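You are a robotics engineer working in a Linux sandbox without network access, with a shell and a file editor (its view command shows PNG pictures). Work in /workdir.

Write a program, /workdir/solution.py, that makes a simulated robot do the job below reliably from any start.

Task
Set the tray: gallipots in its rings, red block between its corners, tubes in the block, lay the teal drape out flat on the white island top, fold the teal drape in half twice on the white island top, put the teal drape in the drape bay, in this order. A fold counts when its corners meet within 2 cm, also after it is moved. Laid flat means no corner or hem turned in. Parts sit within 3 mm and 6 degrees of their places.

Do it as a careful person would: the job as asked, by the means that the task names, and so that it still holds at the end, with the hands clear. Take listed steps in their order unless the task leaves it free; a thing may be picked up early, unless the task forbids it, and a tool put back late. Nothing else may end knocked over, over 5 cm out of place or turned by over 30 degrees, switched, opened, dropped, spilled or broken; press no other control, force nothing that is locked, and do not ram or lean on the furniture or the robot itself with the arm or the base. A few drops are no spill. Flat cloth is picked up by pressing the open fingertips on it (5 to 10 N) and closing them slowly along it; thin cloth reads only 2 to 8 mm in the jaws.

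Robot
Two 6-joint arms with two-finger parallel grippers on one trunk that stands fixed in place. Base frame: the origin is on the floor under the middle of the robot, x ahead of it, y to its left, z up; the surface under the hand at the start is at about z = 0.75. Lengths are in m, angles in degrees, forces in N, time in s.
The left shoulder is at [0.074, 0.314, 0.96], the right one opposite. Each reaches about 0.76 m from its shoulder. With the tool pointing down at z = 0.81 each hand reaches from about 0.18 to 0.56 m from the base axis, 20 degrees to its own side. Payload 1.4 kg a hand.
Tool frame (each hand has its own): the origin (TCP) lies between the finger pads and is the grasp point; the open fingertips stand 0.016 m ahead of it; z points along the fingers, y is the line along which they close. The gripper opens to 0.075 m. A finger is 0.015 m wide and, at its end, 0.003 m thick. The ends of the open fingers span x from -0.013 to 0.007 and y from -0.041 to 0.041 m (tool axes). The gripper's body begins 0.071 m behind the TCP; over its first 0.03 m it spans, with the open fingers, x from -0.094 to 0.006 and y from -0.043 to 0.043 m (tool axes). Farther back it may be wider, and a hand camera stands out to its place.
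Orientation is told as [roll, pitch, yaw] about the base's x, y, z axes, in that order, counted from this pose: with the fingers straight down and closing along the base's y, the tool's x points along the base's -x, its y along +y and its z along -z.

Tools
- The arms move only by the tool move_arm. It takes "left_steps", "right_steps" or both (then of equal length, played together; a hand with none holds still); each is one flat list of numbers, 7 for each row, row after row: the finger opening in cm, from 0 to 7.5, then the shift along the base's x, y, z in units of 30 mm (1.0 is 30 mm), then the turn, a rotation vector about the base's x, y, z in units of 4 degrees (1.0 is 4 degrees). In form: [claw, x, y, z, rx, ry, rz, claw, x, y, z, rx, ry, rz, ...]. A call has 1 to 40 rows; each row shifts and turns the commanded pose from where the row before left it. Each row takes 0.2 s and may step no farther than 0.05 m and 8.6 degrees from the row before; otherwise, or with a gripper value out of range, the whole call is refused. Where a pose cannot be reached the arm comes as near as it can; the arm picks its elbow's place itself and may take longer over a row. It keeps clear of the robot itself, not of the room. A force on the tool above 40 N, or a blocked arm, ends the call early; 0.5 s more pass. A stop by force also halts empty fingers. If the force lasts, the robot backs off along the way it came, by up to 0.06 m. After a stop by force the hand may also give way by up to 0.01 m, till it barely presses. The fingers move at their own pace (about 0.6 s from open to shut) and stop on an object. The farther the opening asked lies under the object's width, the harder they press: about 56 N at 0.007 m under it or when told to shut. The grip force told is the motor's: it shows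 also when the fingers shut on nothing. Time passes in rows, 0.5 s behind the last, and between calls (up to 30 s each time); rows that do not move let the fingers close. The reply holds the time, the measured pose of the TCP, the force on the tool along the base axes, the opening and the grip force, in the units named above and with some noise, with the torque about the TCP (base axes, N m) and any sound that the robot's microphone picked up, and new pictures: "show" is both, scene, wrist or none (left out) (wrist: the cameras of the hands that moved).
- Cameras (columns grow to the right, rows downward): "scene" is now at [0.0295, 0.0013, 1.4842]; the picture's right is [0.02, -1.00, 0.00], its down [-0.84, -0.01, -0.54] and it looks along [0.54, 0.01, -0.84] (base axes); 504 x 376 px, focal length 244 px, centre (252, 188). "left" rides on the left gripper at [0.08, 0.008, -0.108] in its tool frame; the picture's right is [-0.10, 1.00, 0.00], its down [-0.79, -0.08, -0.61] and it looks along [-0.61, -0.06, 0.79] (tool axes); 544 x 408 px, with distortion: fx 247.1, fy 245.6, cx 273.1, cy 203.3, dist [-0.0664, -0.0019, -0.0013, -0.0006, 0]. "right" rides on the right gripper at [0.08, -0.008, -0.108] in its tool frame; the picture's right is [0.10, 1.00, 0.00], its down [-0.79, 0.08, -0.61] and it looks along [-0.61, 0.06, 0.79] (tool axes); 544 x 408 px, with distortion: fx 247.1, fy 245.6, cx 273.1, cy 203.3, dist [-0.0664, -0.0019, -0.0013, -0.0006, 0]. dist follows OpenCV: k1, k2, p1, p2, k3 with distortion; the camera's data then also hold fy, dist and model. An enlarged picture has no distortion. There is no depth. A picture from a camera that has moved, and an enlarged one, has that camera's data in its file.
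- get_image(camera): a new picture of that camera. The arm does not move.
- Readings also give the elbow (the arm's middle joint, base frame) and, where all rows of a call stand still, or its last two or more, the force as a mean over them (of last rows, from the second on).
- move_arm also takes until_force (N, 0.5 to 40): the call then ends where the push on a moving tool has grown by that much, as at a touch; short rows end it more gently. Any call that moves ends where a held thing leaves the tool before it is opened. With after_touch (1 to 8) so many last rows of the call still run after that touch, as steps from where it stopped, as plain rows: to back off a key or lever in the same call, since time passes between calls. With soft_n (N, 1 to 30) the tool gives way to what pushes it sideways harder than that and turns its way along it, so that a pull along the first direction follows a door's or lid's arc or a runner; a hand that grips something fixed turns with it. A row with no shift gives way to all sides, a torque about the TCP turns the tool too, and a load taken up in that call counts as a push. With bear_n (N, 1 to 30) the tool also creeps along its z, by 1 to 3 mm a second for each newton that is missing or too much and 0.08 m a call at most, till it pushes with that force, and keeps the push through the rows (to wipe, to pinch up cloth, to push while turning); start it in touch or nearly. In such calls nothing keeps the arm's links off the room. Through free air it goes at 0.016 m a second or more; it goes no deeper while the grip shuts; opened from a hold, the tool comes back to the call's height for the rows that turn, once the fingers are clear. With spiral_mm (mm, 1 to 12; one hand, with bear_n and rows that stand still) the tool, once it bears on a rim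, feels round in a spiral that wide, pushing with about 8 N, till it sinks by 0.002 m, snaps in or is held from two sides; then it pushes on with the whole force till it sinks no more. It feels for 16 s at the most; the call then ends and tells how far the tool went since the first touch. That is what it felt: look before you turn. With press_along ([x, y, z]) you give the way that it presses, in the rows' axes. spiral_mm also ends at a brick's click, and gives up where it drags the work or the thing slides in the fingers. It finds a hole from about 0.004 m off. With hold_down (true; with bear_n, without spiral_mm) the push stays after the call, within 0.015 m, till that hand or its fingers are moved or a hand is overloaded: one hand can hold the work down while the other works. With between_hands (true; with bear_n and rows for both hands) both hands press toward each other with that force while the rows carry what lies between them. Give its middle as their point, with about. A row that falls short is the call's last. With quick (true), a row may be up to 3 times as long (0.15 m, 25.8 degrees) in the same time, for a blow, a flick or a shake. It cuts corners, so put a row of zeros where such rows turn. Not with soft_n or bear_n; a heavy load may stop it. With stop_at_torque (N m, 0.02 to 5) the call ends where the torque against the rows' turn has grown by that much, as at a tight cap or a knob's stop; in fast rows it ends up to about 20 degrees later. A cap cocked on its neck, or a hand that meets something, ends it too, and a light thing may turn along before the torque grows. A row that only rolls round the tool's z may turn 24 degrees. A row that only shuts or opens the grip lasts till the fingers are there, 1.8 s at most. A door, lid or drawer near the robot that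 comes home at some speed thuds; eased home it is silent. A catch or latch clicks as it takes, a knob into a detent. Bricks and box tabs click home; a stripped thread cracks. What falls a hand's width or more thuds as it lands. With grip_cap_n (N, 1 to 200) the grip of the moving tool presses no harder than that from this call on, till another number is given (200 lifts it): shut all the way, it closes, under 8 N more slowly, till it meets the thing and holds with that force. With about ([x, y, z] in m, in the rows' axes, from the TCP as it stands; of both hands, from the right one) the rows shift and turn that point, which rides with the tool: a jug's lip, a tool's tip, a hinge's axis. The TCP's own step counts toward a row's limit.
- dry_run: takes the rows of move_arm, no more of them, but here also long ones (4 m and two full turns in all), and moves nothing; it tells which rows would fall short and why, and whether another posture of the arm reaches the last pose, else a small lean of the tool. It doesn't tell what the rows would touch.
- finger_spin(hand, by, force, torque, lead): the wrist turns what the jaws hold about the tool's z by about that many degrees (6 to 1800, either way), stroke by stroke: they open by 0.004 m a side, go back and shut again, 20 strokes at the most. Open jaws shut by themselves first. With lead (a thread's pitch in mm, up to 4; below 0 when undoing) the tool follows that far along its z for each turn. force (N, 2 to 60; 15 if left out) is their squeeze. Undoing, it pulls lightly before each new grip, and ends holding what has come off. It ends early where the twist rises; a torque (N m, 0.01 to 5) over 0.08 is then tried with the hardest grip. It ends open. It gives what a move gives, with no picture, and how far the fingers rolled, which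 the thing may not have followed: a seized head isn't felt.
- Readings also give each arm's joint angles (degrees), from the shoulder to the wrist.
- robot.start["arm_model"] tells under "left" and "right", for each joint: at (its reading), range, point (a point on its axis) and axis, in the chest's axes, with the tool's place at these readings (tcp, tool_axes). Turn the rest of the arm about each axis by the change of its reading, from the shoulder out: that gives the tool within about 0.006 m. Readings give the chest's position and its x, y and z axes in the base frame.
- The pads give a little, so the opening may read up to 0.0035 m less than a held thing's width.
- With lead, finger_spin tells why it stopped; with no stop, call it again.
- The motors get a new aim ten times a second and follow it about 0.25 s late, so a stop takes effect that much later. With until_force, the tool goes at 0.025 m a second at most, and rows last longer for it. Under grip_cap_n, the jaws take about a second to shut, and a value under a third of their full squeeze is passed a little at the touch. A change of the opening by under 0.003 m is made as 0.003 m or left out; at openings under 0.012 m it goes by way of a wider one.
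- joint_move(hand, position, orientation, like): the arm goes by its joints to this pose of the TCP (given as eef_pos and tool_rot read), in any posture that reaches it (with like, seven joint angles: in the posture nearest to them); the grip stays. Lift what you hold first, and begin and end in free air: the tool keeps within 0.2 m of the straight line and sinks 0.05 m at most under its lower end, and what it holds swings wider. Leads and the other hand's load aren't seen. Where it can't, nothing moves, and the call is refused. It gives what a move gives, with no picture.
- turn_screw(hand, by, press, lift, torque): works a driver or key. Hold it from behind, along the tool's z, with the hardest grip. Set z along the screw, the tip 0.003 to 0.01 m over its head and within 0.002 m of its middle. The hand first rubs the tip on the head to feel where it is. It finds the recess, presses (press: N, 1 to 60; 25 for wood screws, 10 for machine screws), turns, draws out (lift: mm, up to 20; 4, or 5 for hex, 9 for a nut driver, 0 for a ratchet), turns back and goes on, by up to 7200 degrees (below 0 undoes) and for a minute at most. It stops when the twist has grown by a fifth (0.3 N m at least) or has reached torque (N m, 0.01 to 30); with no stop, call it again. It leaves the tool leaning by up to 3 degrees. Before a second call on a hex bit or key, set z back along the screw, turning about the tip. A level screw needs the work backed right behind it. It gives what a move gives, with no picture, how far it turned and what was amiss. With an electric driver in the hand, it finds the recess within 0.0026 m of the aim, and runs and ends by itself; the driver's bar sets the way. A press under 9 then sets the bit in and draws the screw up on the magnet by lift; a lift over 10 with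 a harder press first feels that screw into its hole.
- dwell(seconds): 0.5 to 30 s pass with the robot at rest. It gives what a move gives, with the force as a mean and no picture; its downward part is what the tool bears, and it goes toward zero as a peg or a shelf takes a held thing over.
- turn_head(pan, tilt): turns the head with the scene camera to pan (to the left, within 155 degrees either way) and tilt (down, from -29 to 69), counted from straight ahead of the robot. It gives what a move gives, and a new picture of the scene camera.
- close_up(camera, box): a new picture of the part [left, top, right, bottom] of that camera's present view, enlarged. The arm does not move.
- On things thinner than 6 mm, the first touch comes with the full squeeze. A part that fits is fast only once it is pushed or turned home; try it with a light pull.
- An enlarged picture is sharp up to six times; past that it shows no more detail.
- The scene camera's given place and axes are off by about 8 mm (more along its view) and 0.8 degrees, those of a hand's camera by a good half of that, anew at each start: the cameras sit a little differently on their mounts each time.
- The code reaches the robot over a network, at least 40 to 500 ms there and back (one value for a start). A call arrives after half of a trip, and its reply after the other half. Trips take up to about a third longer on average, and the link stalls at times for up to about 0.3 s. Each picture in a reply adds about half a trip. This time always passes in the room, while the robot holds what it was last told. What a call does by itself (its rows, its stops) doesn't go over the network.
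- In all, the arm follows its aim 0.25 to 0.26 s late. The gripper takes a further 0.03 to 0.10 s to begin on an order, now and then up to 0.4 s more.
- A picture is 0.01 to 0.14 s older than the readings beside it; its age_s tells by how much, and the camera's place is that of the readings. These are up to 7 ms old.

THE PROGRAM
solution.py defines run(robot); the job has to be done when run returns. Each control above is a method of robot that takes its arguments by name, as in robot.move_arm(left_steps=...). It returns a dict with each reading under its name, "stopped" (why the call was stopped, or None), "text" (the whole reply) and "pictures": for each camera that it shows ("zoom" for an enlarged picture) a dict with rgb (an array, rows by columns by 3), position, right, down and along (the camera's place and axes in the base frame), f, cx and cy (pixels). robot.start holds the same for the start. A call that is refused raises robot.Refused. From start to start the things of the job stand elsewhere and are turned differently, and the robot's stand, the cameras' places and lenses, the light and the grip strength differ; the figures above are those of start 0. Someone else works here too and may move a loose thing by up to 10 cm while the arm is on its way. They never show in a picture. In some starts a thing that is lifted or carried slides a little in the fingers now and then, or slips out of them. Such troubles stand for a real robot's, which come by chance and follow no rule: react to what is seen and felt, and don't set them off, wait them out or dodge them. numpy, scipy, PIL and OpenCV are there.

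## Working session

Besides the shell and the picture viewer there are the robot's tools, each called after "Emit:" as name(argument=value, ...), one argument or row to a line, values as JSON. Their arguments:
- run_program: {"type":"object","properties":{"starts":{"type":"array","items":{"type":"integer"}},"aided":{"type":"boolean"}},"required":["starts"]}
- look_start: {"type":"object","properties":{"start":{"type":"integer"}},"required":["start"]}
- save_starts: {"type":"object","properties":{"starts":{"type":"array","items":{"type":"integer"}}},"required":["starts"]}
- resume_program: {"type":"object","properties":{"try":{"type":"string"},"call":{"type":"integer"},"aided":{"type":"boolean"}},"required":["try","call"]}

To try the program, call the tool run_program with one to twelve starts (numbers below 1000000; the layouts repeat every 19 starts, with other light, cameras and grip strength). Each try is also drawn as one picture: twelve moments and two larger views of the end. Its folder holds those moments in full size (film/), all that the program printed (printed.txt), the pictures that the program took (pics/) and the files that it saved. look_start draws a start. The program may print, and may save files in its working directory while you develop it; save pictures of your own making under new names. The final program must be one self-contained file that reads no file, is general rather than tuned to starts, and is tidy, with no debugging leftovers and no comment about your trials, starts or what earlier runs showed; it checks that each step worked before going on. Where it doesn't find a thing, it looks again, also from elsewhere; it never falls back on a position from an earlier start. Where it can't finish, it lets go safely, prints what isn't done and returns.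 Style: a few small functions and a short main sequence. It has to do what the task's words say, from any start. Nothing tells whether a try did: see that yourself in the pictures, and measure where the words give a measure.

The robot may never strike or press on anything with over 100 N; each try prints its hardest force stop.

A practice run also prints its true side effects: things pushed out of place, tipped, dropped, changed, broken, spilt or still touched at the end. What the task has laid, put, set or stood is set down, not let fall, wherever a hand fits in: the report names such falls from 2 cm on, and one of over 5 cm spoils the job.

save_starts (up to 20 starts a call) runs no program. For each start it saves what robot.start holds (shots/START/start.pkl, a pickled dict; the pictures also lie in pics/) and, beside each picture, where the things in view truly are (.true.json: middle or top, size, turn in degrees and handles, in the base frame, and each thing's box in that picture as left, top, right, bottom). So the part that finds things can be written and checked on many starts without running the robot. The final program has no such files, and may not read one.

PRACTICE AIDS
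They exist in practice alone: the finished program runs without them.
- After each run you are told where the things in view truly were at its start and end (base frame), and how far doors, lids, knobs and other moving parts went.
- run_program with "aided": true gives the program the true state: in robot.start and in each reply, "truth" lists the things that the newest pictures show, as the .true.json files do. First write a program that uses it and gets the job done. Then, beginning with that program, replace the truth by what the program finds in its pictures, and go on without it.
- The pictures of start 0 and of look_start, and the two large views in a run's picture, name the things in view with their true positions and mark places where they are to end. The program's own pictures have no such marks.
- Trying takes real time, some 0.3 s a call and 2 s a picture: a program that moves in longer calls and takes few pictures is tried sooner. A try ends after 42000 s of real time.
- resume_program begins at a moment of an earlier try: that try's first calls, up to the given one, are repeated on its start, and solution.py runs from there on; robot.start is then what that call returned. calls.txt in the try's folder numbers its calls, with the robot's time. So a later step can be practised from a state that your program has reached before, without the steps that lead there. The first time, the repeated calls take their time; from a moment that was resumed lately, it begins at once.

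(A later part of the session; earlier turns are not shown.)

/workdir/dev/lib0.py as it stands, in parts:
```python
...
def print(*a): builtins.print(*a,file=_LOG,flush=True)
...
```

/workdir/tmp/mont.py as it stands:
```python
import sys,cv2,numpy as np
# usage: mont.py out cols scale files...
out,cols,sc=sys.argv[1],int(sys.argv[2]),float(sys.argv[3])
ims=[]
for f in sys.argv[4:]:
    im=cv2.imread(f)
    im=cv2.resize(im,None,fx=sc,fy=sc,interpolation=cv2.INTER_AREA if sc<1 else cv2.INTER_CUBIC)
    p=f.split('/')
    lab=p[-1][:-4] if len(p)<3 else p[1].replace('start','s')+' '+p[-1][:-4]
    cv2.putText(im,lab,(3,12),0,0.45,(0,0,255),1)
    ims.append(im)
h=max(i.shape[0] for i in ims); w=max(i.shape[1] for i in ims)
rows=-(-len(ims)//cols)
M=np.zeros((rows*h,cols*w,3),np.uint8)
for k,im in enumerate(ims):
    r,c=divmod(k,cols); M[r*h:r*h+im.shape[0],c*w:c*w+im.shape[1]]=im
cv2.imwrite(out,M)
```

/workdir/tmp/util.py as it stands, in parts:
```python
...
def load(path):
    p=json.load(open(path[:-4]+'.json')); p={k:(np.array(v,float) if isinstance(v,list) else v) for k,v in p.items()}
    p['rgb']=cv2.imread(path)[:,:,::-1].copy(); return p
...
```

```bash
cd /workdir && cat dev/p2_calib.py dev/p4_drape_sight.py dev/dbg.py && cat b.sh r.sh
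```

```text
# ---------------------------------------------------------------- outlines and shapes

def colours(view, blur=0.7):
    return cv2.split(cv2.GaussianBlur(view.rgb, (0, 0), blur))


def grown(mask, pixels):
    return cv2.dilate(mask.astype(np.uint8), np.ones((3, 3)), iterations=int(pixels)) > 0


def blobs(mask, least=10):
    """The connected parts of a mask, largest first."""
    count, labels, stats, _ = cv2.connectedComponentsWithStats(mask.astype(np.uint8))
    areas = stats[1:, cv2.CC_STAT_AREA]
    return [labels == index + 1 for index in np.argsort(-areas)[:40] if areas[index] >= least]


def pixels_of(mask):
    return np.argwhere(mask)[:, ::-1]


def outline(view, mask, shade):
    """Pixels round a mask, each moved to where the shade rises most steeply outwards."""
    contours = cv2.findContours(mask.astype(np.uint8), cv2.RETR_LIST, cv2.CHAIN_APPROX_NONE)[0]
    pixels = np.vstack([contour[:, 0] for contour in contours if len(contour) > 10] + [np.zeros((0, 2), int)])
    if not len(pixels):
        return pixels
    pixels = pixels[::1 + len(pixels) // 1500]
    soft = cv2.GaussianBlur(mask.astype(np.float32), (0, 0), 1.2)
    slope = np.stack([cv2.Sobel(soft, -1, 1, 0), cv2.Sobel(soft, -1, 0, 1)], axis=-1)
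    out = -unit(slope[pixels[:, 1], pixels[:, 0]] + 1e-6)
    steps = np.arange(-2.5, 4.1, 0.25)
    profile = sample(shade, pixels[:, None] + out[:, None] * steps[:, None])
    rise = profile[:, 4:] - profile[:, :-4]
    best, top = rise.argmax(1), rise.max(1)
    weight = np.maximum(rise - 0.6 * top[:, None], 0) * (np.abs(np.arange(rise.shape[1]) - best[:, None]) < 7)
    pixels = pixels + out * (weight @ steps[2:-2] / (weight.sum(1) + 1e-9))[:, None]
    return pixels[(top > 6) & (best > 0) & (best < rise.shape[1] - 1) & view.shows(pixels)]


def box_distance(x, y, half_x, half_y):
    dx, dy = np.abs(x) - half_x, np.abs(y) - half_y
    return np.hypot(np.maximum(dx, 0), np.maximum(dy, 0)) + np.minimum(np.maximum(dx, dy), 0)


def robust_fit(misses, start, sizes, scales):
    """Least squares that heeds outliers less and less."""
    for scale in scales:
        fit = least_squares(misses, start, loss="cauchy", f_scale=scale, x_scale=sizes, max_nfev=30)
        start = fit.x
    return fit


# ---------------------------------------------------------------- the tray's blue marks

# The tray's frame lies on its floor, in the middle of the row of marks, x towards the drape bay.
RINGS = np.array([[0, 0.0894, 0], [0, 0.0194, 0]])
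CORNERS = np.array([0, -0.0738, 0])
MARK_HEIGHT = 0.006
BAY = np.array([0.186, 0, 0])
TRAY_RIM = np.array([[-0.057, 0.13, 0.016], [-0.057, -0.13, 0.016], [0.313, -0.13, 0.016], [0.313, 0.13, 0.016]])


def marks_distance(points):
    """Distance of tray points from the rings and corners, which both widen towards their tops."""
    x, y, z = points.T
    flare = 0.0016 * np.maximum(0, 2 * z / MARK_HEIGHT - 1)
    radius = np.minimum(*[np.hypot(x, y - ring[1]) for ring in RINGS])
    x, y = np.abs(x) - 0.0199, np.abs(y - CORNERS[1]) - 0.0341
    wall, leg = (0.0031 - flare) / 2, 0.00665
    return np.minimum.reduce([np.maximum(radius - 0.0249, 0.0208 + flare - radius),
                              box_distance(x + wall, y + leg, wall, leg), box_distance(x + leg, y + wall, leg, wall)])


def marks_misses(camera, rays):
    """How far rays from a camera, posed in the tray's frame, are from grazing the marks."""
    rays = rays @ camera[:3, :3].T
    return np.min([marks_distance(meet_level(camera[:3, 3], rays, z)) for z in np.linspace(0, MARK_HEIGHT, 5)], axis=0)


def blue_mask(view):
    red, green, blue = colours(view)
    blueness = (blue - red) / (blue + red + 8)
    sure = (blueness > 0.28) & (blue > green * 1.15) & (blue - red > 20)
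    maybe = ((blueness > 0.17) & (blue > green * 1.05)) | (red < 22)
    return cv2.morphologyEx((maybe & grown(sure, max(3, view.lens[0, 0] / 60))).astype(np.uint8),
                            cv2.MORPH_CLOSE, np.ones((3, 3))) > 0


def tray_frame(place):
    return frame(level(place, FLOOR), turn(UP * place[2]))


def grid_of(xs, ys, z):
    return np.stack([*np.meshgrid(xs, ys, indexing="ij"), np.full((len(xs), len(ys)), z)], axis=-1)


def search_tray(view):
    """Where a whole picture shows the marks, as x, y and turn, or None."""
    red, _, blue = colours(view, 0.5)
    grid = grid_of(np.arange(0.1, 0.75, 0.002), np.arange(-0.5, 0.65, 0.002), FLOOR + MARK_HEIGHT / 2)
    blueness = view.sample(np.clip((blue - red) / (blue + red + 30), 0, 0.3), grid)
    patch = grid_of(np.arange(-35, 36) * 0.002, np.arange(-70, 71) * 0.002, 0.0)
    best = (0.45, None)
    for yaw in np.radians(np.arange(-30, 31, 3)):
        marks = marks_distance(patch.reshape(-1, 3) @ turn(UP * yaw)).reshape(patch.shape[:2]) < 0.0005
        match = cv2.matchTemplate(blueness, cv2.GaussianBlur(marks.astype(np.float32), (0, 0), 1.3),
                                  cv2.TM_CCOEFF_NORMED)
        row, column = np.unravel_index(match.argmax(), match.shape)
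        if match.max() > best[0]:
            best = (match.max(), np.r_[grid[row + 35, column + 70, :2], yaw])
    return best[1]


def sight_marks(view, tray, doubt=0.07, hidden=None):
    """The camera's pose in the tray's frame and the weight of that finding, or None."""
    pixels = outline(view, blue_mask(view), view.rgb[..., 0] * 0.8 + view.rgb[..., 1] * 0.2)
    if hidden is not None:
        pixels = pixels[~hidden[tuple(np.round(pixels).astype(int).T[::-1])]]
    guess, rays = np.linalg.inv(tray) @ view.pose, view.local_rays(pixels)
    near = marks_distance(meet_level(guess[:3, 3], rays @ guess[:3, :3].T, 0.003)) < doubt + 0.005
    rays = rays[near]
    if len(rays) < 120:
        return None

    def camera(twist):
        return frame(twist[:3], turn(twist[3:])) @ guess

    def misses(twist, skip=1, inside=-1.0):
        leaning = twist[2:] * [3, 1, 1, 1] * 0.0002 / min(doubt, 0.03)
        return np.r_[np.maximum(marks_misses(camera(twist), rays[::skip]), inside), leaning]
    grid, starts = np.arange(-doubt, doubt + 1e-6, 0.005) if doubt > 0.005 else [0], []
    for start in sorted((np.array([x, y, 0, 0, 0, 0]) for x in grid for y in grid),
                        key=lambda twist: np.minimum(misses(twist, 8, 0), 0.008).sum()):
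        if len(starts) < 4 and all(np.linalg.norm(start - other) > 0.012 for other in starts):
            starts.append(start)
    sizes = [0.002] * 3 + [0.02] * 3
    rough = min((robust_fit(lambda twist: misses(twist, 4, 0), start, sizes, [0.004, 0.001]) for start in starts),
                key=lambda fit: fit.cost)
    fit = robust_fit(misses, rough.x, sizes, [0.001, 0.0004])
    if np.median(np.abs(fit.fun)) > 0.0005:
        return None
    spread = np.linalg.inv(fit.jac.T @ fit.jac + 1e-9 * np.eye(6)) * 0.0008 ** 2
    return camera(fit.x), spread


def sight_fingertips(view, arm):
    """Rays to the two open fingertips in the camera's axes, or None."""
    shade, tips = cv2.GaussianBlur(view.rgb.max(2), (0, 0), 0.7), []
    for column, row in view.project(placed(arm.pose, FINGERTIPS)).astype(int):
        part = cv2.resize(shade[row - 35:row + 45, column - 30:column + 30], None, fx=4, fy=4,
                          interpolation=cv2.INTER_CUBIC)
        dark, bright = np.percentile(part[-40:], 15), np.median(part[:60])
        finger = [blob for blob in blobs(part < dark + 0.4 * (bright - dark)) if blob[-1].any()]
        if bright < 2 * dark or not finger:
            return None
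        columns, rows = pixels_of(finger[0]).T
        tips.append([column - 30.4 + columns[rows < rows.min() + 8].mean() / 4, row - 35.4 + rows.min() / 4])
    return unit(view.local_rays(tips))


FINGERTIPS = np.array([[0.003, 0.0392, 0.0155], [0.003, -0.0392, 0.0155]])
ARM_DOUBT = np.r_[np.radians([0.4, 0.5, 0.7, 3, 3, 3]), [0.005] * 3, np.radians([0.45] * 3)]
HEAD_DOUBT = np.r_[0.006, 0.006, 0.012, np.radians([0.8] * 3)]
SIGHT_DOUBT = np.r_[[0.0007] * 3, np.radians([0.2] * 3)]


def calibrate(rig, place, sightings, fingertips):
    """Finds the tray's place and the errors of arms and cameras that agree with all sightings."""
    owners = {rig.left: slice(3, 15), rig.right: slice(15, 27), None: slice(27, 33)}
    doubts = np.r_[ARM_DOUBT, ARM_DOUBT, HEAD_DOUBT]
    weights = [np.linalg.cholesky(np.linalg.inv(spread + np.diag(SIGHT_DOUBT ** 2))).T for *_, spread in sightings]

    def misses(values):
        found = [values[3:] / doubts]
        for (arm, view, camera, _), weight in zip(sightings, weights):
            twist = np.linalg.inv(tray_frame(values)) @ view.correct(view.told, values[owners[arm]])
            found.append(weight @ gap(np.eye(4), twist @ np.linalg.inv(camera)))
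        for arm, on_tool, rays in fingertips:
            mount = values[owners[arm]][6:]
            expected = placed(np.linalg.inv(shifted(on_tool, mount[:3], mount[3:])), FINGERTIPS)
            found.append(np.ravel(unit(expected) - rays) / 0.003)
        return np.concatenate(found)
    values = least_squares(misses, np.r_[place, np.zeros(30)], loss="soft_l1", f_scale=2, x_scale=0.01).x
    for arm in rig.arms:
        arm.offsets, arm.mount = np.split(values[owners[arm]], 2)
    rig.head_errors = values[owners[None]]
    rig.scene.pose = rig.correct_head(rig.scene.told)
    return tray_frame(values)


def rest_pose(arm):
    side = np.sign(arm.points[0, 1])
    return hand_pose([0.17, side * 0.53, 0.94], side * 50)


def viewing_pose(point, yaw, lean, distance):
    """A hand pose from which the camera sees the point above the fingertips."""
    pose = hand_pose(point, yaw, lean)
    eye, sight = np.array([0.08, 0, -0.108]), unit(np.array([-0.22, 0, 0.97]))
    return shifted(pose, -pose[:3, :3] @ (eye + sight * distance))


def get_bearings(rig):
    """Finds the tray, and learns from its marks how the cameras and the hands really stand."""
    rig.travel({arm: rest_pose(arm) for arm in rig.arms})
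    for pan, tilt in ((-6, 58), (15, 55), (-25, 55), (0, 45)):
        rig.scene = rig.view(rig.call("turn_head", pan=pan, tilt=tilt)["pictures"]["scene"])
        place = search_tray(rig.scene)
        if place is not None:
            break
    else:
        raise Failed("the tray's marks were not found")
    tray, sightings, fingertips = tray_frame(place), [], []
    view = rig.zoom(placed(tray, [[-0.04, 0.14, 0], [0.04, -0.14, 0]]))
    seen = sight_marks(view, tray, 0.015)
    if not seen:
        raise Failed("the tray's marks were not made out")
    sightings.append((None, view, *seen))
    for arm in rig.arms:
        wanted, middle = len(sightings) + 4, arm.bearing(tray[:3, 3]) * 0.7
        for yaw, lean, distance in ((-40, 10, 0.24), (0, 0, 0.18), (40, 15, 0.22), (0, 28, 0.2),
                                    (-20, 20, 0.26), (20, 10, 0.26)):
            poses = (viewing_pose(placed(tray, [0, -0.002 * more, 0]), middle + yaw, lean + more, distance)
                     for more in range(0, 36, 4))
            pose = next((pose for pose in poses if arm.reaches(pose)), None)
            if pose is None:
                continue
            rig.travel({arm: pose})
            view = rig.look(arm)
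            seen, tips = sight_marks(view, tray), sight_fingertips(view, arm)
            if seen:
                sightings.append((arm, view, *seen))
            if tips is not None:
                fingertips.append((arm, np.linalg.inv(arm.told) @ view.told, tips))
            if len(sightings) == wanted:
                break
        if len(sightings) < wanted - 1:
            raise Failed(f"the {arm.side} hand's camera did not find the tray's marks")
        rig.travel({arm: rest_pose(arm)})
    return calibrate(rig, place, sightings, fingertips)



# ---------------------------------------------------------------- seeing the drape

CLOTH = TOP + 0.002            # height of the drape's hems


def teal_mask(view):
    red, green, blue = colours(view)
    return (green - red > 0.22 * (green + red) + 4) & (blue < 1.12 * green) & (blue > red)


def teal_outline(view):
    """Pixels along the drape's outline, where it shows against something light."""
    mask = teal_mask(view)
    pixels = outline(view, mask, view.rgb[..., 0])
    lightest = cv2.dilate(colours(view)[0], np.ones((7, 7)))
    return pixels[lightest[tuple(np.round(pixels).astype(int).T[::-1])] > 2.2 * np.median(view.rgb[..., 0][mask])]

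# ---- development only
import builtins, pickle, time
np.set_printoptions(precision=4,suppress=True,linewidth=200)
_LOG=open("log.txt","w")
def log(*a): builtins.print(*a,file=_LOG,flush=True)
TRUTH={}
_call=Rig.call
_N=[0]
_T=[time.process_time()]
def call(self,tool,**kw):
    cpu=time.process_time()-_T[0]
    r=_call(self,tool,**kw); _N[0]+=1; _T[0]=time.process_time()
    if r.get('truth'):
        names={t['name'] for t in r['truth']}
        for n in names: TRUTH[n]=[t for t in r['truth'] if t['name']==n]
    s=f"#{_N[0]} {tool} t={r.get('time')}"+(f" cpu={cpu:.1f}" if cpu>1 else '')
    for a in self.arms:
        if a.side+'_steps' in kw:
            e=''
            if hasattr(a,'goal'): e='err '+str(((a.forward(a.angles)[0]-a.forward(a.goal)[0])[:3,3]*1000).round(1))+str(np.degrees(a.angles-a.goal).round(1))
            s+=f" | {a.side[0]} n={len(kw[a.side+'_steps'])//7} at {a.point} {e} F{a.force} w={a.width} g={r[a.side+'_grasp_force']}"
    s+=' '+str({k:v for k,v in kw.items() if not k.endswith('_steps')} or '')
    extra=[l for l in r['text'].split('\n') if not l.startswith(('time','left_','right_','chest','head','left joints','right joints')) and 'times; it has' not in l]
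    log(s,*extra)
    return r
Rig.call=call
_view=Rig.view
VIEWS=[]
def view(self,picture,arm=None):
    v=_view(self,picture,arm); v.n=_N[0]
    pickle.dump(dict(n=_N[0],picture={k:x for k,x in picture.items()},pose=v.pose,side=arm and arm.side,tool=arm.pose if arm else None,width=arm.width if arm else None,arms=[a.pose for a in self.arms],state=[{k:x for k,x in a.__dict__.items()} for a in self.arms],head=self.head_errors,truth=dict(TRUTH)),open(f'view_{_N[0]:03d}.pkl','wb'))
    return v
Rig.view=view
def dump(rig,name,**extra):
    pickle.dump(dict(arms=[{k:v for k,v in a.__dict__.items()} for a in rig.arms],head=rig.head_errors,scene=(rig.scene.told,rig.scene.lens),n=_N[0],**extra),open(name+'.pkl','wb'))
    log('DUMP',name,'at call',_N[0])
def drape_truth(rig):
    t=TRUTH.get('teal drape')
    if t: log('DRAPE',{k:v for k,v in t[0].items() if k not in('name','corners')}); return np.array(t[0]['own_corners'])

def restore(robot):
    import base64
    st=pickle.loads(base64.b64decode(STATE))
    rig=Rig.__new__(Rig); rig.robot=robot; rig.arms=[]
    for d in st['arms']:
        a=Arm.__new__(Arm); a.obstacles=np.zeros((0,4)); a.__dict__.update(d); rig.arms.append(a)
    rig.left,rig.right=rig.arms; rig.head_errors=st['head']; _N[0]=st['n']
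    rig.look()
    return rig,st
def corners(rig=None):
    if rig: rig.look()
    t=TRUTH['teal drape'][0]; c=np.array(t['own_corners'])
    log('DRAPE',(c[:,:3]*1000).round().astype(int).tolist(),{k:v for k,v in t.items() if k not in('name','corners','own_corners','box','centre','size')})
    return c
def snap(rig,pts=None):
    c=corners(rig) if pts is None else pts
    m=np.array(TRUTH['teal drape'][0]['centre']); pts=np.vstack([c,m])
    return rig.zoom(np.vstack([pts+[0.06,0.06,0],pts-[0.06,0.06,0]]))

_clear=Rig.clearance
def clearance(self,aims):
    c=_clear(self,aims)
    if c<0.03: log('NOTE clearance',round(c,3))
    return c
Rig.clearance=clearance
#!/bin/bash
# development build: parts + debug hooks + experiment
cd /workdir; cat dev/p[0-9]_*.py dev/dbg.py "$@" > solution.py; python3 -m py_compile solution.py && date
#!/bin/bash
# resume build: r.sh RUN DUMPNAME files...
cd /workdir; python3 - "$1" "$2" <<'PY'
import sys,base64,pickle
b=open(f'runs/{sys.argv[1]}/{sys.argv[2]}.pkl','rb').read()
open('tmp/state.py','w').write(f'STATE={base64.b64encode(b)!r}\n'); print('resume at call',pickle.loads(b)['n'])
PY
shift; shift; ./b.sh tmp/state.py "$@"
```

```bash
cd /workdir && cat dev/c0.py dev/c2.py dev/c7.py dev/e13.py
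```

```text
def reach_pose(arm,point,yaw,lean=0,most=42):
    """Hand pose at the point with the closing line across yaw, leaning as little as the reach allows."""
    yaw=arm.bearing(point)+wrapped(yaw-arm.bearing(point),180)
    for l in np.arange(lean,most+1,3):
        p=hand_pose(point,yaw,l)
        if arm.reaches(p,shifted(p,UP*0.07),shifted(p,toward(arm.bearing(point))*0.015+UP*0.06)): return p
    log('UNREACHABLE',arm.side,point,yaw); return p
def tip_pose(arm,xy,yaw,lean=0,up=0.0):
    p=reach_pose(arm,level(xy,TOP+0.015+up),yaw,lean)
    return frame(level(xy,TOP+0.001+up)-p[:3,2]*0.016,p[:3,:3])
def pinch(rig,poses,opening=0.05,force=7,steps=5):
    arms=list(poses)
    for a in arms: a.opening=opening
    rig.travel({a:shifted(p,UP*0.07) for a,p in poses.items()})
    rig.move({a:[shifted(p,UP*0.012)] for a,p in poses.items()},speed=0.1)
    rig.move({a:[shifted(p,UP*0.003)] for a,p in poses.items()},speed=0.03,learn=False)
    rig.move({a:[p] for a,p in poses.items()},speed=0.03,push=-UP*force)
    ops=np.r_[np.linspace(opening,0.012,steps)[1:],0]
    if rig.play({a:[a.aim]*len(ops) for a in arms},{a:ops for a in arms}): rig.grip(arms,0)
    rig.move({a:[shifted(p,UP*0.02)] for a,p in poses.items()},speed=0.05,learn=False)
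    log('PINCH',[a.width for a in arms])
    return [a.width for a in arms]
def rest(rig,arms=None):
    arms=arms or rig.arms
    rig.move({a:[shifted(a.pose,UP*max(0,0.87-a.point[2]))] for a in arms})
    rig.travel({a:rest_pose(a) for a in arms})
def release(rig,arms,opening=0.04,up=0.05):
    rig.grip(arms,opening,2); rig.move({a:[shifted(a.pose,UP*up)] for a in arms},speed=0.08)
def air_pose(arm,point,yaw,least=0):
    b=arm.bearing(point)
    most=40+max(0,point[2]-TOP-0.03)*400
    for l in np.arange(least,100,3):
        p=shifted(hand_pose(point,yaw),0,-toward(b+90)*np.radians(l))
        if arm.reaches(p) and (l>most or l>75 or arm.solve(p)[0][2]>np.radians(48)): return p
    log('UNREACHABLE air',arm.side,point,yaw); return p
def yaw_of(pose): return heading(pose[:3,1])-90
def carry(rig,paths,yaws,speed=0.12,step=0.04):
    """paths: points per arm"""
    last={a:a.point for a in paths}; poses={a:[] for a in paths}
    for i in range(len(next(iter(paths.values())))):
        n=max(1,int(np.ceil(max(np.linalg.norm(paths[a][i]-last[a]) for a in paths)/step)))
        for a in paths:
            poses[a]+=[air_pose(a,q,yaws[a]) for q in np.linspace(last[a],paths[a][i],n+1)[1:]]; last[a]=paths[a][i]
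    return rig.move(poses,speed=speed)
def unpinch(rig,poses,opening=0.055,force=4,steps=5):
    arms=list(poses)
    rig.move({a:[shifted(p,UP*0.004)] for a,p in poses.items()},speed=0.05,learn=False)
    rig.move({a:[p] for a,p in poses.items()},speed=0.03,push=-UP*force)
    rig.grip(arms,opening,steps)
    rig.move({a:[shifted(p,UP*0.05)] for a,p in poses.items()},speed=0.06,learn=False)
def flatten(rig,tray,inn=0.034,side=0.022,opening=0.05):
    L,R=rig.arms
    A,B,C,D=corners()
    v=unit(A-B); u=np.cross(v,UP)
    poses={L:tip_pose(L,A+u*inn-v*side,heading(v)),R:tip_pose(R,B+u*inn+v*side,heading(v))}
    pinch(rig,poses,opening)
    for a in rig.arms: rig.look(a)
    span=np.linalg.norm(A-B)-2*side
    xf=tray[0,3]-0.09+0.02+inn; yl=tray[1,3]-0.13-0.03-side
    yaws={a:yaw_of(p) for a,p in poses.items()}
    carry(rig,{a:[p[:3,3]+u*0.1+UP*0.16,p[:3,3]+u*0.12+UP*0.37] for a,p in poses.items()},yaws)
    yaws={a:y-wrapped(heading(u)) for a,y in yaws.items()}
    ys={L:yl,R:yl-span}
    carry(rig,{a:[np.array([xf+0.35,ys[a],TOP+0.375])] for a in rig.arms},yaws)
    snap(rig)
    carry(rig,{a:[np.array([xf+0.35,ys[a],TOP+0.35]),np.array([xf+0.23,ys[a],TOP+0.27]),np.array([xf+0.04,ys[a],TOP+0.05]),np.array([xf,ys[a],TOP+0.035])] for a in rig.arms},yaws)
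    snap(rig)
    unpinch(rig,{a:tip_pose(a,[xf,ys[a]],yaws[a]) for a in rig.arms})
    rest(rig); snap(rig)
def fold1(rig,tray,side=0.022,opening=0.04):
    L,R=rig.arms
    A,B,C,D=corners()
    ml,mr=(A+D)/2,(B+C)/2; v=unit(level(ml-mr,0)); u=np.cross(v,UP)
    poses={L:tip_pose(L,ml-v*side,heading(v)),R:tip_pose(R,mr+v*side,heading(v))}
    pinch(rig,poses,opening)
    yaws={a:yaw_of(p) for a,p in poses.items()}
    P={a:level(p[:3,3]+p[:3,2]*0.016,TOP) for a,p in poses.items()}
    xf=tray[0,3]-0.09+0.045; Q={a:P[a]+u*(xf-P[L][0]) for a in P}
    carry(rig,{a:[P[a]+UP*0.22,Q[a]+UP*0.22+u*0.22] for a in P},yaws)
    carry(rig,{a:[Q[a]+UP*0.2+u*0.22,Q[a]+UP*0.15+u*0.14,Q[a]+UP*0.04+u*0.025,Q[a]+UP*0.025] for a in P},yaws)
    release(rig,rig.arms); rest(rig); snap(rig)

def begin(robot):
    if robot.start['time']>1:
        rig,st=restore(robot); return rig,st['tray']
    rig=Rig(robot); tray=get_bearings(rig)
    log('tray',tray[:3,3],heading(tray[:3,0]),TRUTH['transfer tray'][0]['centre'],rig.head_errors)
    rig.look(); dump(rig,'cal',tray=tray); return rig,tray
def fold2(rig,tray,opening=0.05,off=0.0,way=1):
    L,R=rig.arms
    A,B,C,D=corners()
    ml,mr=(A+D)/2,(B+C)/2; v=unit(level(ml-mr,0)); u=np.cross(v,UP)
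    P=level((ml+mr)/2-u*(0.1+off),TOP)
    pose=tip_pose(R,P,heading(u))
    pinch(rig,{R:pose},opening); rig.look(R); snap(rig)
    yaws={R:yaw_of(pose)}; w=v*way
    carry(rig,{R:[P+UP*0.21,P+UP*0.21-w*0.1]},yaws)
    rig.look(R); snap(rig)
    carry(rig,{R:[P+UP*0.18-w*0.1,P+UP*0.13-w*0.01,P+UP*0.04+w*0.08,P+UP*0.025+w*0.11]},yaws)
    snap(rig)
    release(rig,[R]); rest(rig,[R]); snap(rig)
def scoop_axes(arm,point,inward,tilt):
    yaw=arm.bearing(point)+wrapped(heading(inward)+90-arm.bearing(point),180)
    for l in np.arange(0,42,3):
        p=shifted(hand_pose(level(point,TOP+0.02),yaw,l),0,np.cross(inward,UP)*np.radians(tilt))
        if arm.reaches(p,shifted(p,UP*0.07),shifted(p,toward(arm.bearing(point))*0.015+UP*0.06)): return p[:3,:3]
    log('UNREACHABLE scoop',arm.side,point); return p[:3,:3]
def scoop_pose(axes,tip,inward,w):
    c=axes[:,1]*np.sign(axes[:,1]@inward)
    return frame(tip+c*w/2-axes[:,2]*0.016,axes)
def scoop(rig,edges,tilt=12,opening=0.05,out=0.012,force=5,steps=5,deep=None):
    arms=list(edges); ax={a:scoop_axes(a,e,n,tilt) for a,(e,n) in edges.items()}
    tip={a:level(e-n*out,TOP) for a,(e,n) in edges.items()}
    poses={a:scoop_pose(ax[a],tip[a],edges[a][1],opening) for a in arms}
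    for a in arms: a.opening=opening
    rig.travel({a:shifted(p,UP*0.07) for a,p in poses.items()})
    for a,(e,n) in edges.items():
        v=rig.look(a); q=v.on_level(teal_outline(v),CLOTH+0.002)-e; t=np.cross(UP,n)
        d=(q@n)[(np.abs(q@t)<0.03)&(np.abs(q@n)<0.04)]; log('NOTE edge',a.side,len(d),np.median(d))
        tip[a]=tip[a]+n*np.median(d); poses[a]=scoop_pose(ax[a],tip[a],n,opening)
    rig.move({a:[shifted(p,UP*0.012)] for a,p in poses.items()},speed=0.1)
    rig.move({a:[shifted(p,UP*0.003)] for a,p in poses.items()},speed=0.03,learn=False)
    rig.move({a:[p] for a,p in poses.items()},speed=0.03,push=-UP*force)
    ops=np.r_[np.linspace(opening,0.012,steps)[1:],0]; deep=opening-out-0.004 if deep is None else deep
    path={a:[scoop_pose(ax[a],tip[a]+edges[a][1]*(deep+out)*(opening-w)/(opening-0.004),edges[a][1],w) for w in np.maximum(ops,0.004)] for a in arms}
    if WATCH:
        aims={a:a.aims(path[a],-UP*force) for a in arms}
        for i in range(len(ops)):
            rig.play({a:[aims[a][i]] for a in arms},{a:[ops[i]] for a in arms})
            if i in (0,1,2,4): rig.call('close_up',camera=arms[0].side,box=[185,100,365,235])
    elif rig.play({a:a.aims(path[a],-UP*force) for a in arms},{a:ops for a in arms}): rig.grip(arms,0)
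    rig.move({a:[shifted(path[a][-1],UP*0.02)] for a in arms},speed=0.05,learn=False)
    log('PINCH scoop',tilt,opening,[a.width for a in arms])
    return {a:path[a][-1] for a in arms}

WATCH=False

def fold2(rig,tray,opening=0.045,out=0.008,force=10):
    L,R=rig.arms
    A,B,C,D=corners()
    ml,mr=(A+D)/2,(B+C)/2; v=unit(level(ml-mr,0)); u=np.cross(v,UP)
    M=level((ml+mr)/2,TOP)
    poses=scoop(rig,{L:(M-u*0.197,u),R:(M,-u)},0,opening,out,force)
    for a in rig.arms: rig.look(a)
    snap(rig)
    yaws={a:yaw_of(p) for a,p in poses.items()}
    P={a:level(p[:3,3]+p[:3,2]*0.016,TOP) for a,p in poses.items()}
    yf=tray[1,3]-0.13-0.05; Q={a:P[a]+v*(yf-P[L][1]) for a in P}
    carry(rig,{a:[P[a]+UP*0.22,Q[a]+UP*0.22-v*0.21] for a in P},yaws)
    rig.look(R); snap(rig)
    carry(rig,{a:[Q[a]+UP*0.2-v*0.21,Q[a]+UP*0.15-v*0.13,Q[a]+UP*0.04-v*0.02,Q[a]+UP*0.025] for a in P},yaws)
    snap(rig)
    release(rig,rig.arms); rest(rig); snap(rig)
def tips_at(point,yaw,lean):
    p=hand_pose(point,yaw,lean); return shifted(p,-p[:3,2]*0.016)
def press(rig,poses,force):
    rig.move({a:[shifted(p,UP*0.012)] for a,p in poses.items()},speed=0.1)
    aims={a:sum((a.aims([shifted(p,UP*z)],-UP*f) for z,f in [(0.009,0),(0.006,0),(0.003,0),(0,0),(0,force/3),(0,force*2/3),(0,force)]),[]) for a,p in poses.items()}
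    rig.play(aims)
def corner_grip(rig,grips,force=6,opening=0.06,inside=0.018):
    poses={}
    for a,(c,n,lean) in grips.items():
        yaw=a.bearing(c)+wrapped(heading(n)-a.bearing(c),180)
        poses[a]=tips_at(level(c+n*inside,TOP),yaw,lean); a.opening=opening
        rig.travel({a:shifted(poses[a],UP*0.06)})
    for a,(c,n,lean) in grips.items():
        v=rig.look(a); q=v.on_level(teal_outline(v),CLOTH+0.001)-c; q=q[np.linalg.norm(q[:,:2],axis=1)<0.05]
        sh=q[(q@n).argmin()]; log('NOTE corner off',a.side,sh); poses[a]=shifted(poses[a],level(sh,0)); OFF[a]=level(sh,0)
    press(rig,poses,force)
    arms=list(grips)
    for a in arms: rig.call('close_up',camera=a.side,box=[155,50,395,230])
    ops=[0.04,0.025,0.012,0]
    if rig.play({a:[a.aim]*len(ops) for a in arms},{a:ops for a in arms}): rig.grip(arms,0)
    rig.move({a:[shifted(p,UP*0.02)] for a,p in poses.items()},speed=0.05,learn=False)
    log('PINCH',[a.width for a in arms])
    for a in arms: rig.call('close_up',camera=a.side,box=[155,50,395,230])
    if min(a.width for a in arms)<0.0005: raise Failed('empty')
    return poses
OFF={}
def held_pose(arm,tip,axes):
    b=arm.bearing(tip)
    for l in np.arange(0,70,3):
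        A=turn(-toward(b+90)*np.radians(l))@axes; p=frame(tip-A[:,2]*0.016,A)
        if arm.reaches(p) and (arm.solve(p)[0][2]>np.radians(45) or A[2,2]>-0.68): return p
    log('UNREACHABLE held',arm.side,tip); return p
def tip_of(pose): return pose[:3,3]+pose[:3,2]*0.016
def carry2(rig,paths,axes,speed=0.12,step=0.04):
    last={a:tip_of(a.pose) for a in paths}; poses={a:[] for a in paths}
    for i in range(len(next(iter(paths.values())))):
        n=max(1,int(np.ceil(max(np.linalg.norm(paths[a][i]-last[a]) for a in paths)/step)))
        for a in paths:
            poses[a]+=[held_pose(a,q,axes[a]) for q in np.linspace(last[a],paths[a][i],n+1)[1:]]; last[a]=paths[a][i]
    return rig.move(poses,speed=speed)
def fold(rig,tray,name,grips,way,height,targets,short=0.018):
    poses=corner_grip(rig,grips); P={a:tip_of(p) for a,p in poses.items()}; ax={a:p[:3,:3] for a,p in poses.items()}
    carry2(rig,{a:[P[a]+UP*height] for a in P},ax)
    snap(rig); T=targets(corners()); side=unit(level(P[rig.left]-P[rig.right],0))
    mid=sum(T.values())/2+sum(OFF.values())/2; across=unit(level(T[rig.left]-T[rig.right],0)); way=np.cross(across,UP)*np.sign(np.cross(across,UP)@way)
    span=np.linalg.norm(P[rig.left]-P[rig.right])
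    Q={a:level(mid+across*span/2*s-way*short,TOP) for a,s in zip(rig.arms,(1,-1))}
    carry2(rig,{a:[Q[a]-way*0.13+UP*min(height,0.14),Q[a]-way*0.04+UP*0.05,Q[a]+UP*0.012] for a in P},ax)
    dump(rig,name+'_end',tray=tray,way=way); snap(rig)
    let_go(rig,way)
def let_go(rig,way):
    for a in rig.arms: rig.call('close_up',camera=a.side,box=[125,30,425,255])
    rig.grip(rig.arms,0.06,1)
    rig.move({a:[shifted(a.pose,-a.pose[:3,2]*0.06+UP*0.02)] for a in rig.arms},speed=0.08)
    for a in rig.arms[::-1]: rest(rig,[a])
    snap(rig)
def fold1(rig,tray):
    L,R=rig.arms; A,B,C,D=corners(); v=unit(level(A-B,0)); u=np.cross(v,UP)
    fold(rig,tray,'fold1',{L:(A,unit(u-v),0),R:(B,unit(u+v),0)},u,0.14,lambda c:{L:c[3],R:c[2]})
def fold2(rig,tray):
    L,R=rig.arms; A,B,C,D=corners(); ml,mr=(A+D)/2,(B+C)/2; v=unit(level(ml-mr,0)); u=np.cross(v,UP)
    fold(rig,tray,'fold2',{L:(ml-u*0.195,unit(u-v),30),R:(ml,unit(-u-v),15)},-v,0.21,lambda c:{L:(c[1]+c[2])/2-u*0.195,R:(c[1]+c[2])/2})
def rolled(n,yaw,lean):
    base=hand_pose([0,0,0],yaw,lean)[:3,:3]
    return lambda t: turn(np.cross(n,UP)*np.radians(t))@base
def at_tip(tip,axes): return frame(tip-axes[:,2]*0.016,axes)
def scoop3(rig,a,e,n,yaw,lean,tilt,force=10,opening=0.04,out=0.006,steps=5):
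    ax=rolled(n,yaw,lean); tip=level(e-n*out,TOP); a.opening=opening
    rig.travel({a:shifted(scoop_pose(ax(tilt),tip,n,opening),UP*0.05)})
    v=rig.look(a); q=v.on_level(teal_outline(v),CLOTH+0.001)-e; t=np.cross(UP,n)
    d=(q@n)[(np.abs(q@t)<0.04)&(np.abs(q@n)<0.04)]; tip=tip+n*np.median(d); log('NOTE edge',len(d),np.median(d))
    press(rig,{a:scoop_pose(ax(tilt),tip,n,opening)},force)
    ops=np.r_[np.linspace(opening,0.012,steps)[1:],0]
    path=[scoop_pose(ax(tilt),tip+n*(opening-w),n,w) for w in np.maximum(ops,0.004)]
    if rig.play({a:a.aims(path,-UP*force)},{a:ops}): rig.grip([a],0)
    rig.move({a:[shifted(path[-1],UP*0.012)]},speed=0.05,learn=False)
    log('PINCH',a.side,a.width)
    rig.call('close_up',camera=a.side,box=[125,30,425,255])
    if a.width<0.0005: raise Failed('empty')
    return ax,tip_of(path[-1])
def reach_roll(a,tip,ax,t):
    for r in sorted(np.arange(-54,56,3),key=lambda r:abs(r-t)):
        p=at_tip(tip,ax(r))
        if a.reaches(p): return p
    log('UNREACHABLE',a.side,tip); return p
def fold(rig,tray,name,grips,n,half,height,ends,tilt,rolls,slack,c=0.032):
    L,R=rig.arms; ax={}; P={}
    for a in (R,L):
        ax[a],P[a]=scoop3(rig,a,grips[a][0],n,*grips[a][1:],tilt)
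        if a is R and rolls[R]: rig.move({a:[at_tip(P[a]+UP*0.018,ax[a](rolls[R]))]},speed=0.08)
    v=unit(P[L]-P[R]); S={L:-v*slack/2,R:v*slack/2}
    def go(O,n,*pts,speed=0.12): rig.move({a:[reach_roll(a,O[a]+n*x+UP*z+S[a]*k,ax[a],rolls[a] if t is None else t) for x,z,t,k in pts] for a in P},speed=speed)
    go(P,n,(0,0.07,None,0.3),(-0.01,height*0.66,None,0.3),(-0.02,height,None,0.3))
    for a in P: rig.look(a)
    snap(rig)
    l,r=ends(corners()); v2=unit(level(l-r,0)); n2=np.cross(v2,UP); n2*=np.sign(n2@n); spin=turn(UP*np.radians(wrapped(heading(n2)-heading(n))))
    m=level((l+r)/2,TOP)-n2*c+v2*MID[0]; w=spin@(P[L]-P[R])/2; Q={L:m+w,R:m-w}
    for a in P: ax[a]=(lambda f:(lambda t:spin@f(t)))(ax[a])
    go(Q,n2,(-half*0.85,min(height,half*0.8),None,1),(-half*0.5,half*0.5,None,1)); snap(rig)
    go(Q,n2,(-0.03,0.04,-10,1),(0,0.014,-10,0.2)); snap(rig)
    dump(rig,name+'_over',tray=tray)
    for a in P: rig.call('close_up',camera=a.side,box=[125,30,425,255])
    ops=[0.015,0.03]
    rig.play({a:a.aims([reach_roll(a,Q[a]+n2*w/2+UP*0.012,ax[a],-10) for w in ops],np.zeros(3)) for a in P},{a:ops for a in P})
    for a in P: rig.call('close_up',camera=a.side,box=[125,30,425,255])
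    go(Q,n2,(0.04,0.02,-5,0),(0.045,0.045,0,0),(0.0,0.11,0,0),speed=0.06)
    for a in (R,L): rig.travel({a:rest_pose(a)})
    snap(rig)
MID=[0]
def set_tubes(rig,tray):
    for a in rig.arms: a.obstacles=np.array([[*placed(tray,CORNERS+[0,s,z]),0.016] for s in(-0.015,0.015) for z in (0.072,0.05)])
def fold1x(rig,tray):
    L,R=rig.arms; A,B,C,D=corners(); u=unit(level(D-A,0)); n=np.cross(u,UP); h=heading(u)
    MID[0]=(0.085-0.06)/2
    fold(rig,tray,'fold1',{L:(A+u*0.06,h,3),R:(D-u*0.085,h,24)},n,0.176,0.2,lambda c:(c[1],c[2]),1,{L:15,R:-25},0.015)
def fold2x(rig,tray):
    L,R=rig.arms; A,B,C,D=corners(); m0,m1=(A+B)/2,(C+D)/2; u=unit(level(m1-m0,0)); v=np.cross(UP,u); h=heading(u)
    MID[0]=0
    fold(rig,tray,'fold2',{L:(m0+v*0.14,h-90,20),R:(m0+v*0.03,h+90,18)},u,0.2,0.15,lambda c:((c[2]+c[3])/2+v*0.17,(c[2]+c[3])/2),3,{L:0,R:0},0.006)
def run(robot):
    rig,tray=begin(robot); set_tubes(rig,tray)
    fold1x(rig,tray); dump(rig,'fold1',tray=tray)
    fold2x(rig,tray); dump(rig,'fold2',tray=tray)
```

View /workdir/tmp/m.png

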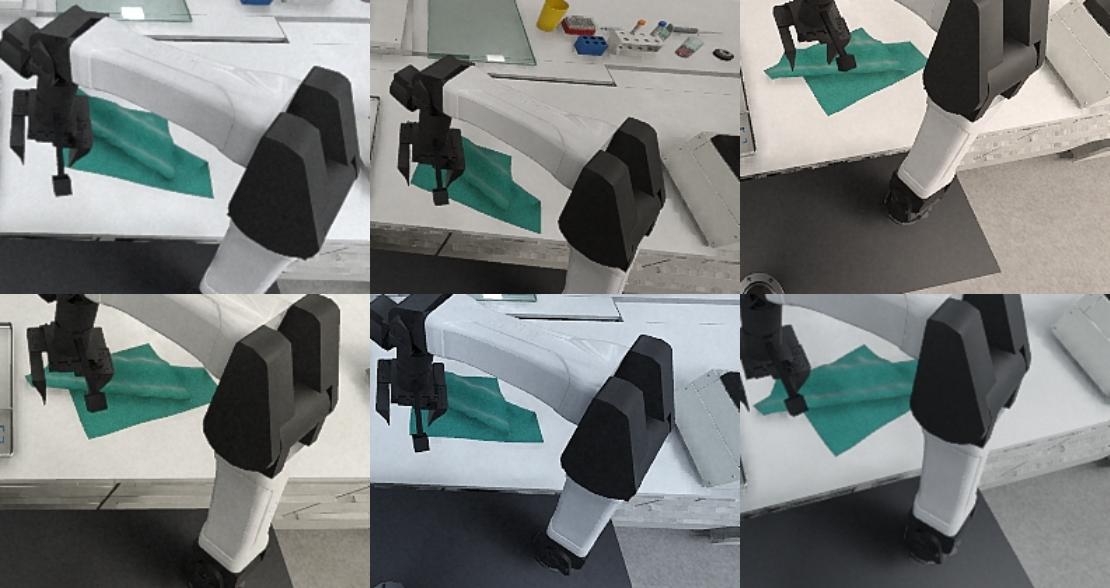

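```bash
cd /workdir && cat tmp/dev.py tmp/z.sh tmp/g.sh && ls shots/0 shots/0/pics runs/032_start14 && python3 -c "
import json
d=json.load(open([__import__('glob').glob('shots/0/pics/*scene*.true.json')][0][0]))
print(json.dumps(d)[:5000])"
```

```text
import sys,glob,pickle,numpy as np,cv2
np.set_printoptions(precision=4,suppress=True,linewidth=200)
src=''.join(open(f).read() for f in sorted(glob.glob('/workdir/dev/p[0-9]_*.py')))
exec(compile(src,'sol','exec'),globals())
def lv(run,n,true=True):
    d=pickle.load(open(f'/workdir/runs/{run}/view_{n:03d}.pkl','rb'))
    v=View(d['picture'],lambda c:d['pose']); v.d=d
    return v
def bgr(v): return np.clip(v.rgb[...,::-1],0,255).astype(np.uint8).copy()
def tile(ims,cols,out='/workdir/tmp/m.png'):
    h=max(i.shape[0] for i in ims); w=max(i.shape[1] for i in ims); rows=-(-len(ims)//cols)
    M=np.zeros((rows*h,cols*w,3),np.uint8)
    for k,im in enumerate(ims):
        if im.ndim==2: im=np.dstack([im]*3)
        r,c=divmod(k,cols); M[r*h:r*h+im.shape[0],c*w:c*w+im.shape[1]]=im
    cv2.imwrite(out,M)
def dots(im,px,col=(0,0,255),sc=1,r=0):
    for p in np.reshape(px,(-1,2)):
        q=(p+0.5)*sc-0.5
        if r: cv2.circle(im,(int(round(q[0])),int(round(q[1]))),r,col,1)
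        elif 0<=round(q[1])<im.shape[0] and 0<=round(q[0])<im.shape[1]: im[int(round(q[1])),int(round(q[0]))]=col
    return im

def mkarm(d):
    d=dict(obstacles=np.zeros((0,4)))|d
    a=Arm.__new__(Arm); a.__dict__.update(d); return a
def arm_of(v): return mkarm(v.d['state'][0 if v.d['side']=='left' else 1])
def views(run): return sorted(int(f[-7:-4]) for f in glob.glob(f'/workdir/runs/{run}/view_*.pkl'))
#!/bin/bash
# z.sh RUN [cols scale]: log digest + montage of the zooms taken after the resume point
cd /workdir; tmp/g.sh $1
python3 tmp/mont.py tmp/m.png ${2:-4} ${3:-0.8} $(ls runs/$1/pics/*zoom.png)
#!/bin/bash
cd /workdir; for r in "$@"; do echo "== $r"; grep -E "^(tray|DRAPE|PINCH|UNREACH|DUMP|NOTE)|reach|stopped|left the" runs/$r/log.txt | sed -E 's/ \| .* (stopped in|left hand out|right hand out)/ \1/' | uniq | cut -c1-220; done
runs/032_start14:
calls.txt
film
film.png
fold1.pkl
fold1_over.pkl
log.txt
pics
printed.txt
solution.py
view_048.pkl
view_050.pkl
view_058.pkl
view_065.pkl
view_066.pkl
view_067.pkl
view_068.pkl
view_070.pkl
view_071.pkl
view_073.pkl
view_074.pkl
view_083.pkl
view_084.pkl
view_086.pkl
view_094.pkl

shots/0:
pics
start.pkl

shots/0/pics:
000_left.json
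000_left.png
000_left.true.json
000_right.json
000_right.png
000_right.true.json
000_scene.json
000_scene.png
000_scene.true.json
{"time_s": 0.0, "things": [{"name": "steel gallipot", "centre": [0.287, 0.375, 0.765], "size": [0.042, 0.042, 0.03], "yaw": -32.0, "tilt": 0, "foot_top_z": [0.75, 0.78], "box": [122, 235, 140, 251]}, {"name": "steel gallipot", "centre": [0.36, 0.375, 0.765], "size": [0.042, 0.042, 0.03], "yaw": -90.0, "tilt": 0, "foot_top_z": [0.75, 0.78], "box": [129, 213, 146, 229]}, {"name": "red tube block", "centre": [0.425, 0.362, 0.764], "size": [0.06, 0.032, 0.028], "yaw": -100.0, "tilt": 0, "foot_top_z": [0.75, 0.778], "box": [135, 196, 159, 211]}, {"name": "flushing tube", "centre": [0.519, 0.37, 0.794], "size": [0.018, 0.018, 0.08], "yaw": -107.0, "tilt": 0, "foot_top_z": [0.754, 0.834], "box": [142, 168, 153, 181]}, {"name": "flushing tube", "centre": [0.561, 0.357, 0.794], "size": [0.018, 0.018, 0.08], "yaw": -107.0, "tilt": 0, "foot_top_z": [0.754, 0.834], "box": [149, 158, 159, 172]}, {"name": "teal drape", "centre": [0.434, -0.245, 0.756], "corners": [[0.354, -0.088, 0.751], [0.28, -0.433, 0.751], [0.496, -0.38, 0.751], [0.569, -0.05, 0.751]], "top_z": 0.772, "own_corners": [[0.354, -0.088, 0.751], [0.28, -0.433, 0.751], [0.496, -0.38, 0.751], [0.569, -0.05, 0.751]], "lies_open": 0.48, "box": [280, 173, 393, 252]}, {"name": "white island top", "top": [0.475, -0.165, 0.75], "size": [1.21, 0.53], "yaw": -90.0}, {"name": "drape bay", "top": [0.486, 0.18, 0.754], "size": [0.25, 0.244], "yaw": -90.0}, {"name": "transfer tray", "centre": [0.428, 0.18, 0.76], "size": [0.26, 0.37, 0.02], "yaw": -90.0, "tilt": 0, "foot_top_z": [0.75, 0.77], "box": [149, 161, 241, 260]}, {"name": "island labels drawer", "centre": [0.36, 0.115, 0.617], "handles": [[0.2, 0.115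, 0.707]], "moves": "slides", "axis": [-1.0, 0.0, 0.0], "now": 0.0, "shut_open": [0.0, 0.361], "box": [123, 275, 310, 282]}, {"name": "white tube stand", "centre": [0.54, 0.363, 0.763], "size": [0.052, 0.084, 0.026], "yaw": -107.0, "tilt": 0, "foot_top_z": [0.75, 0.776], "box": [144, 166, 168, 189]}]}
```

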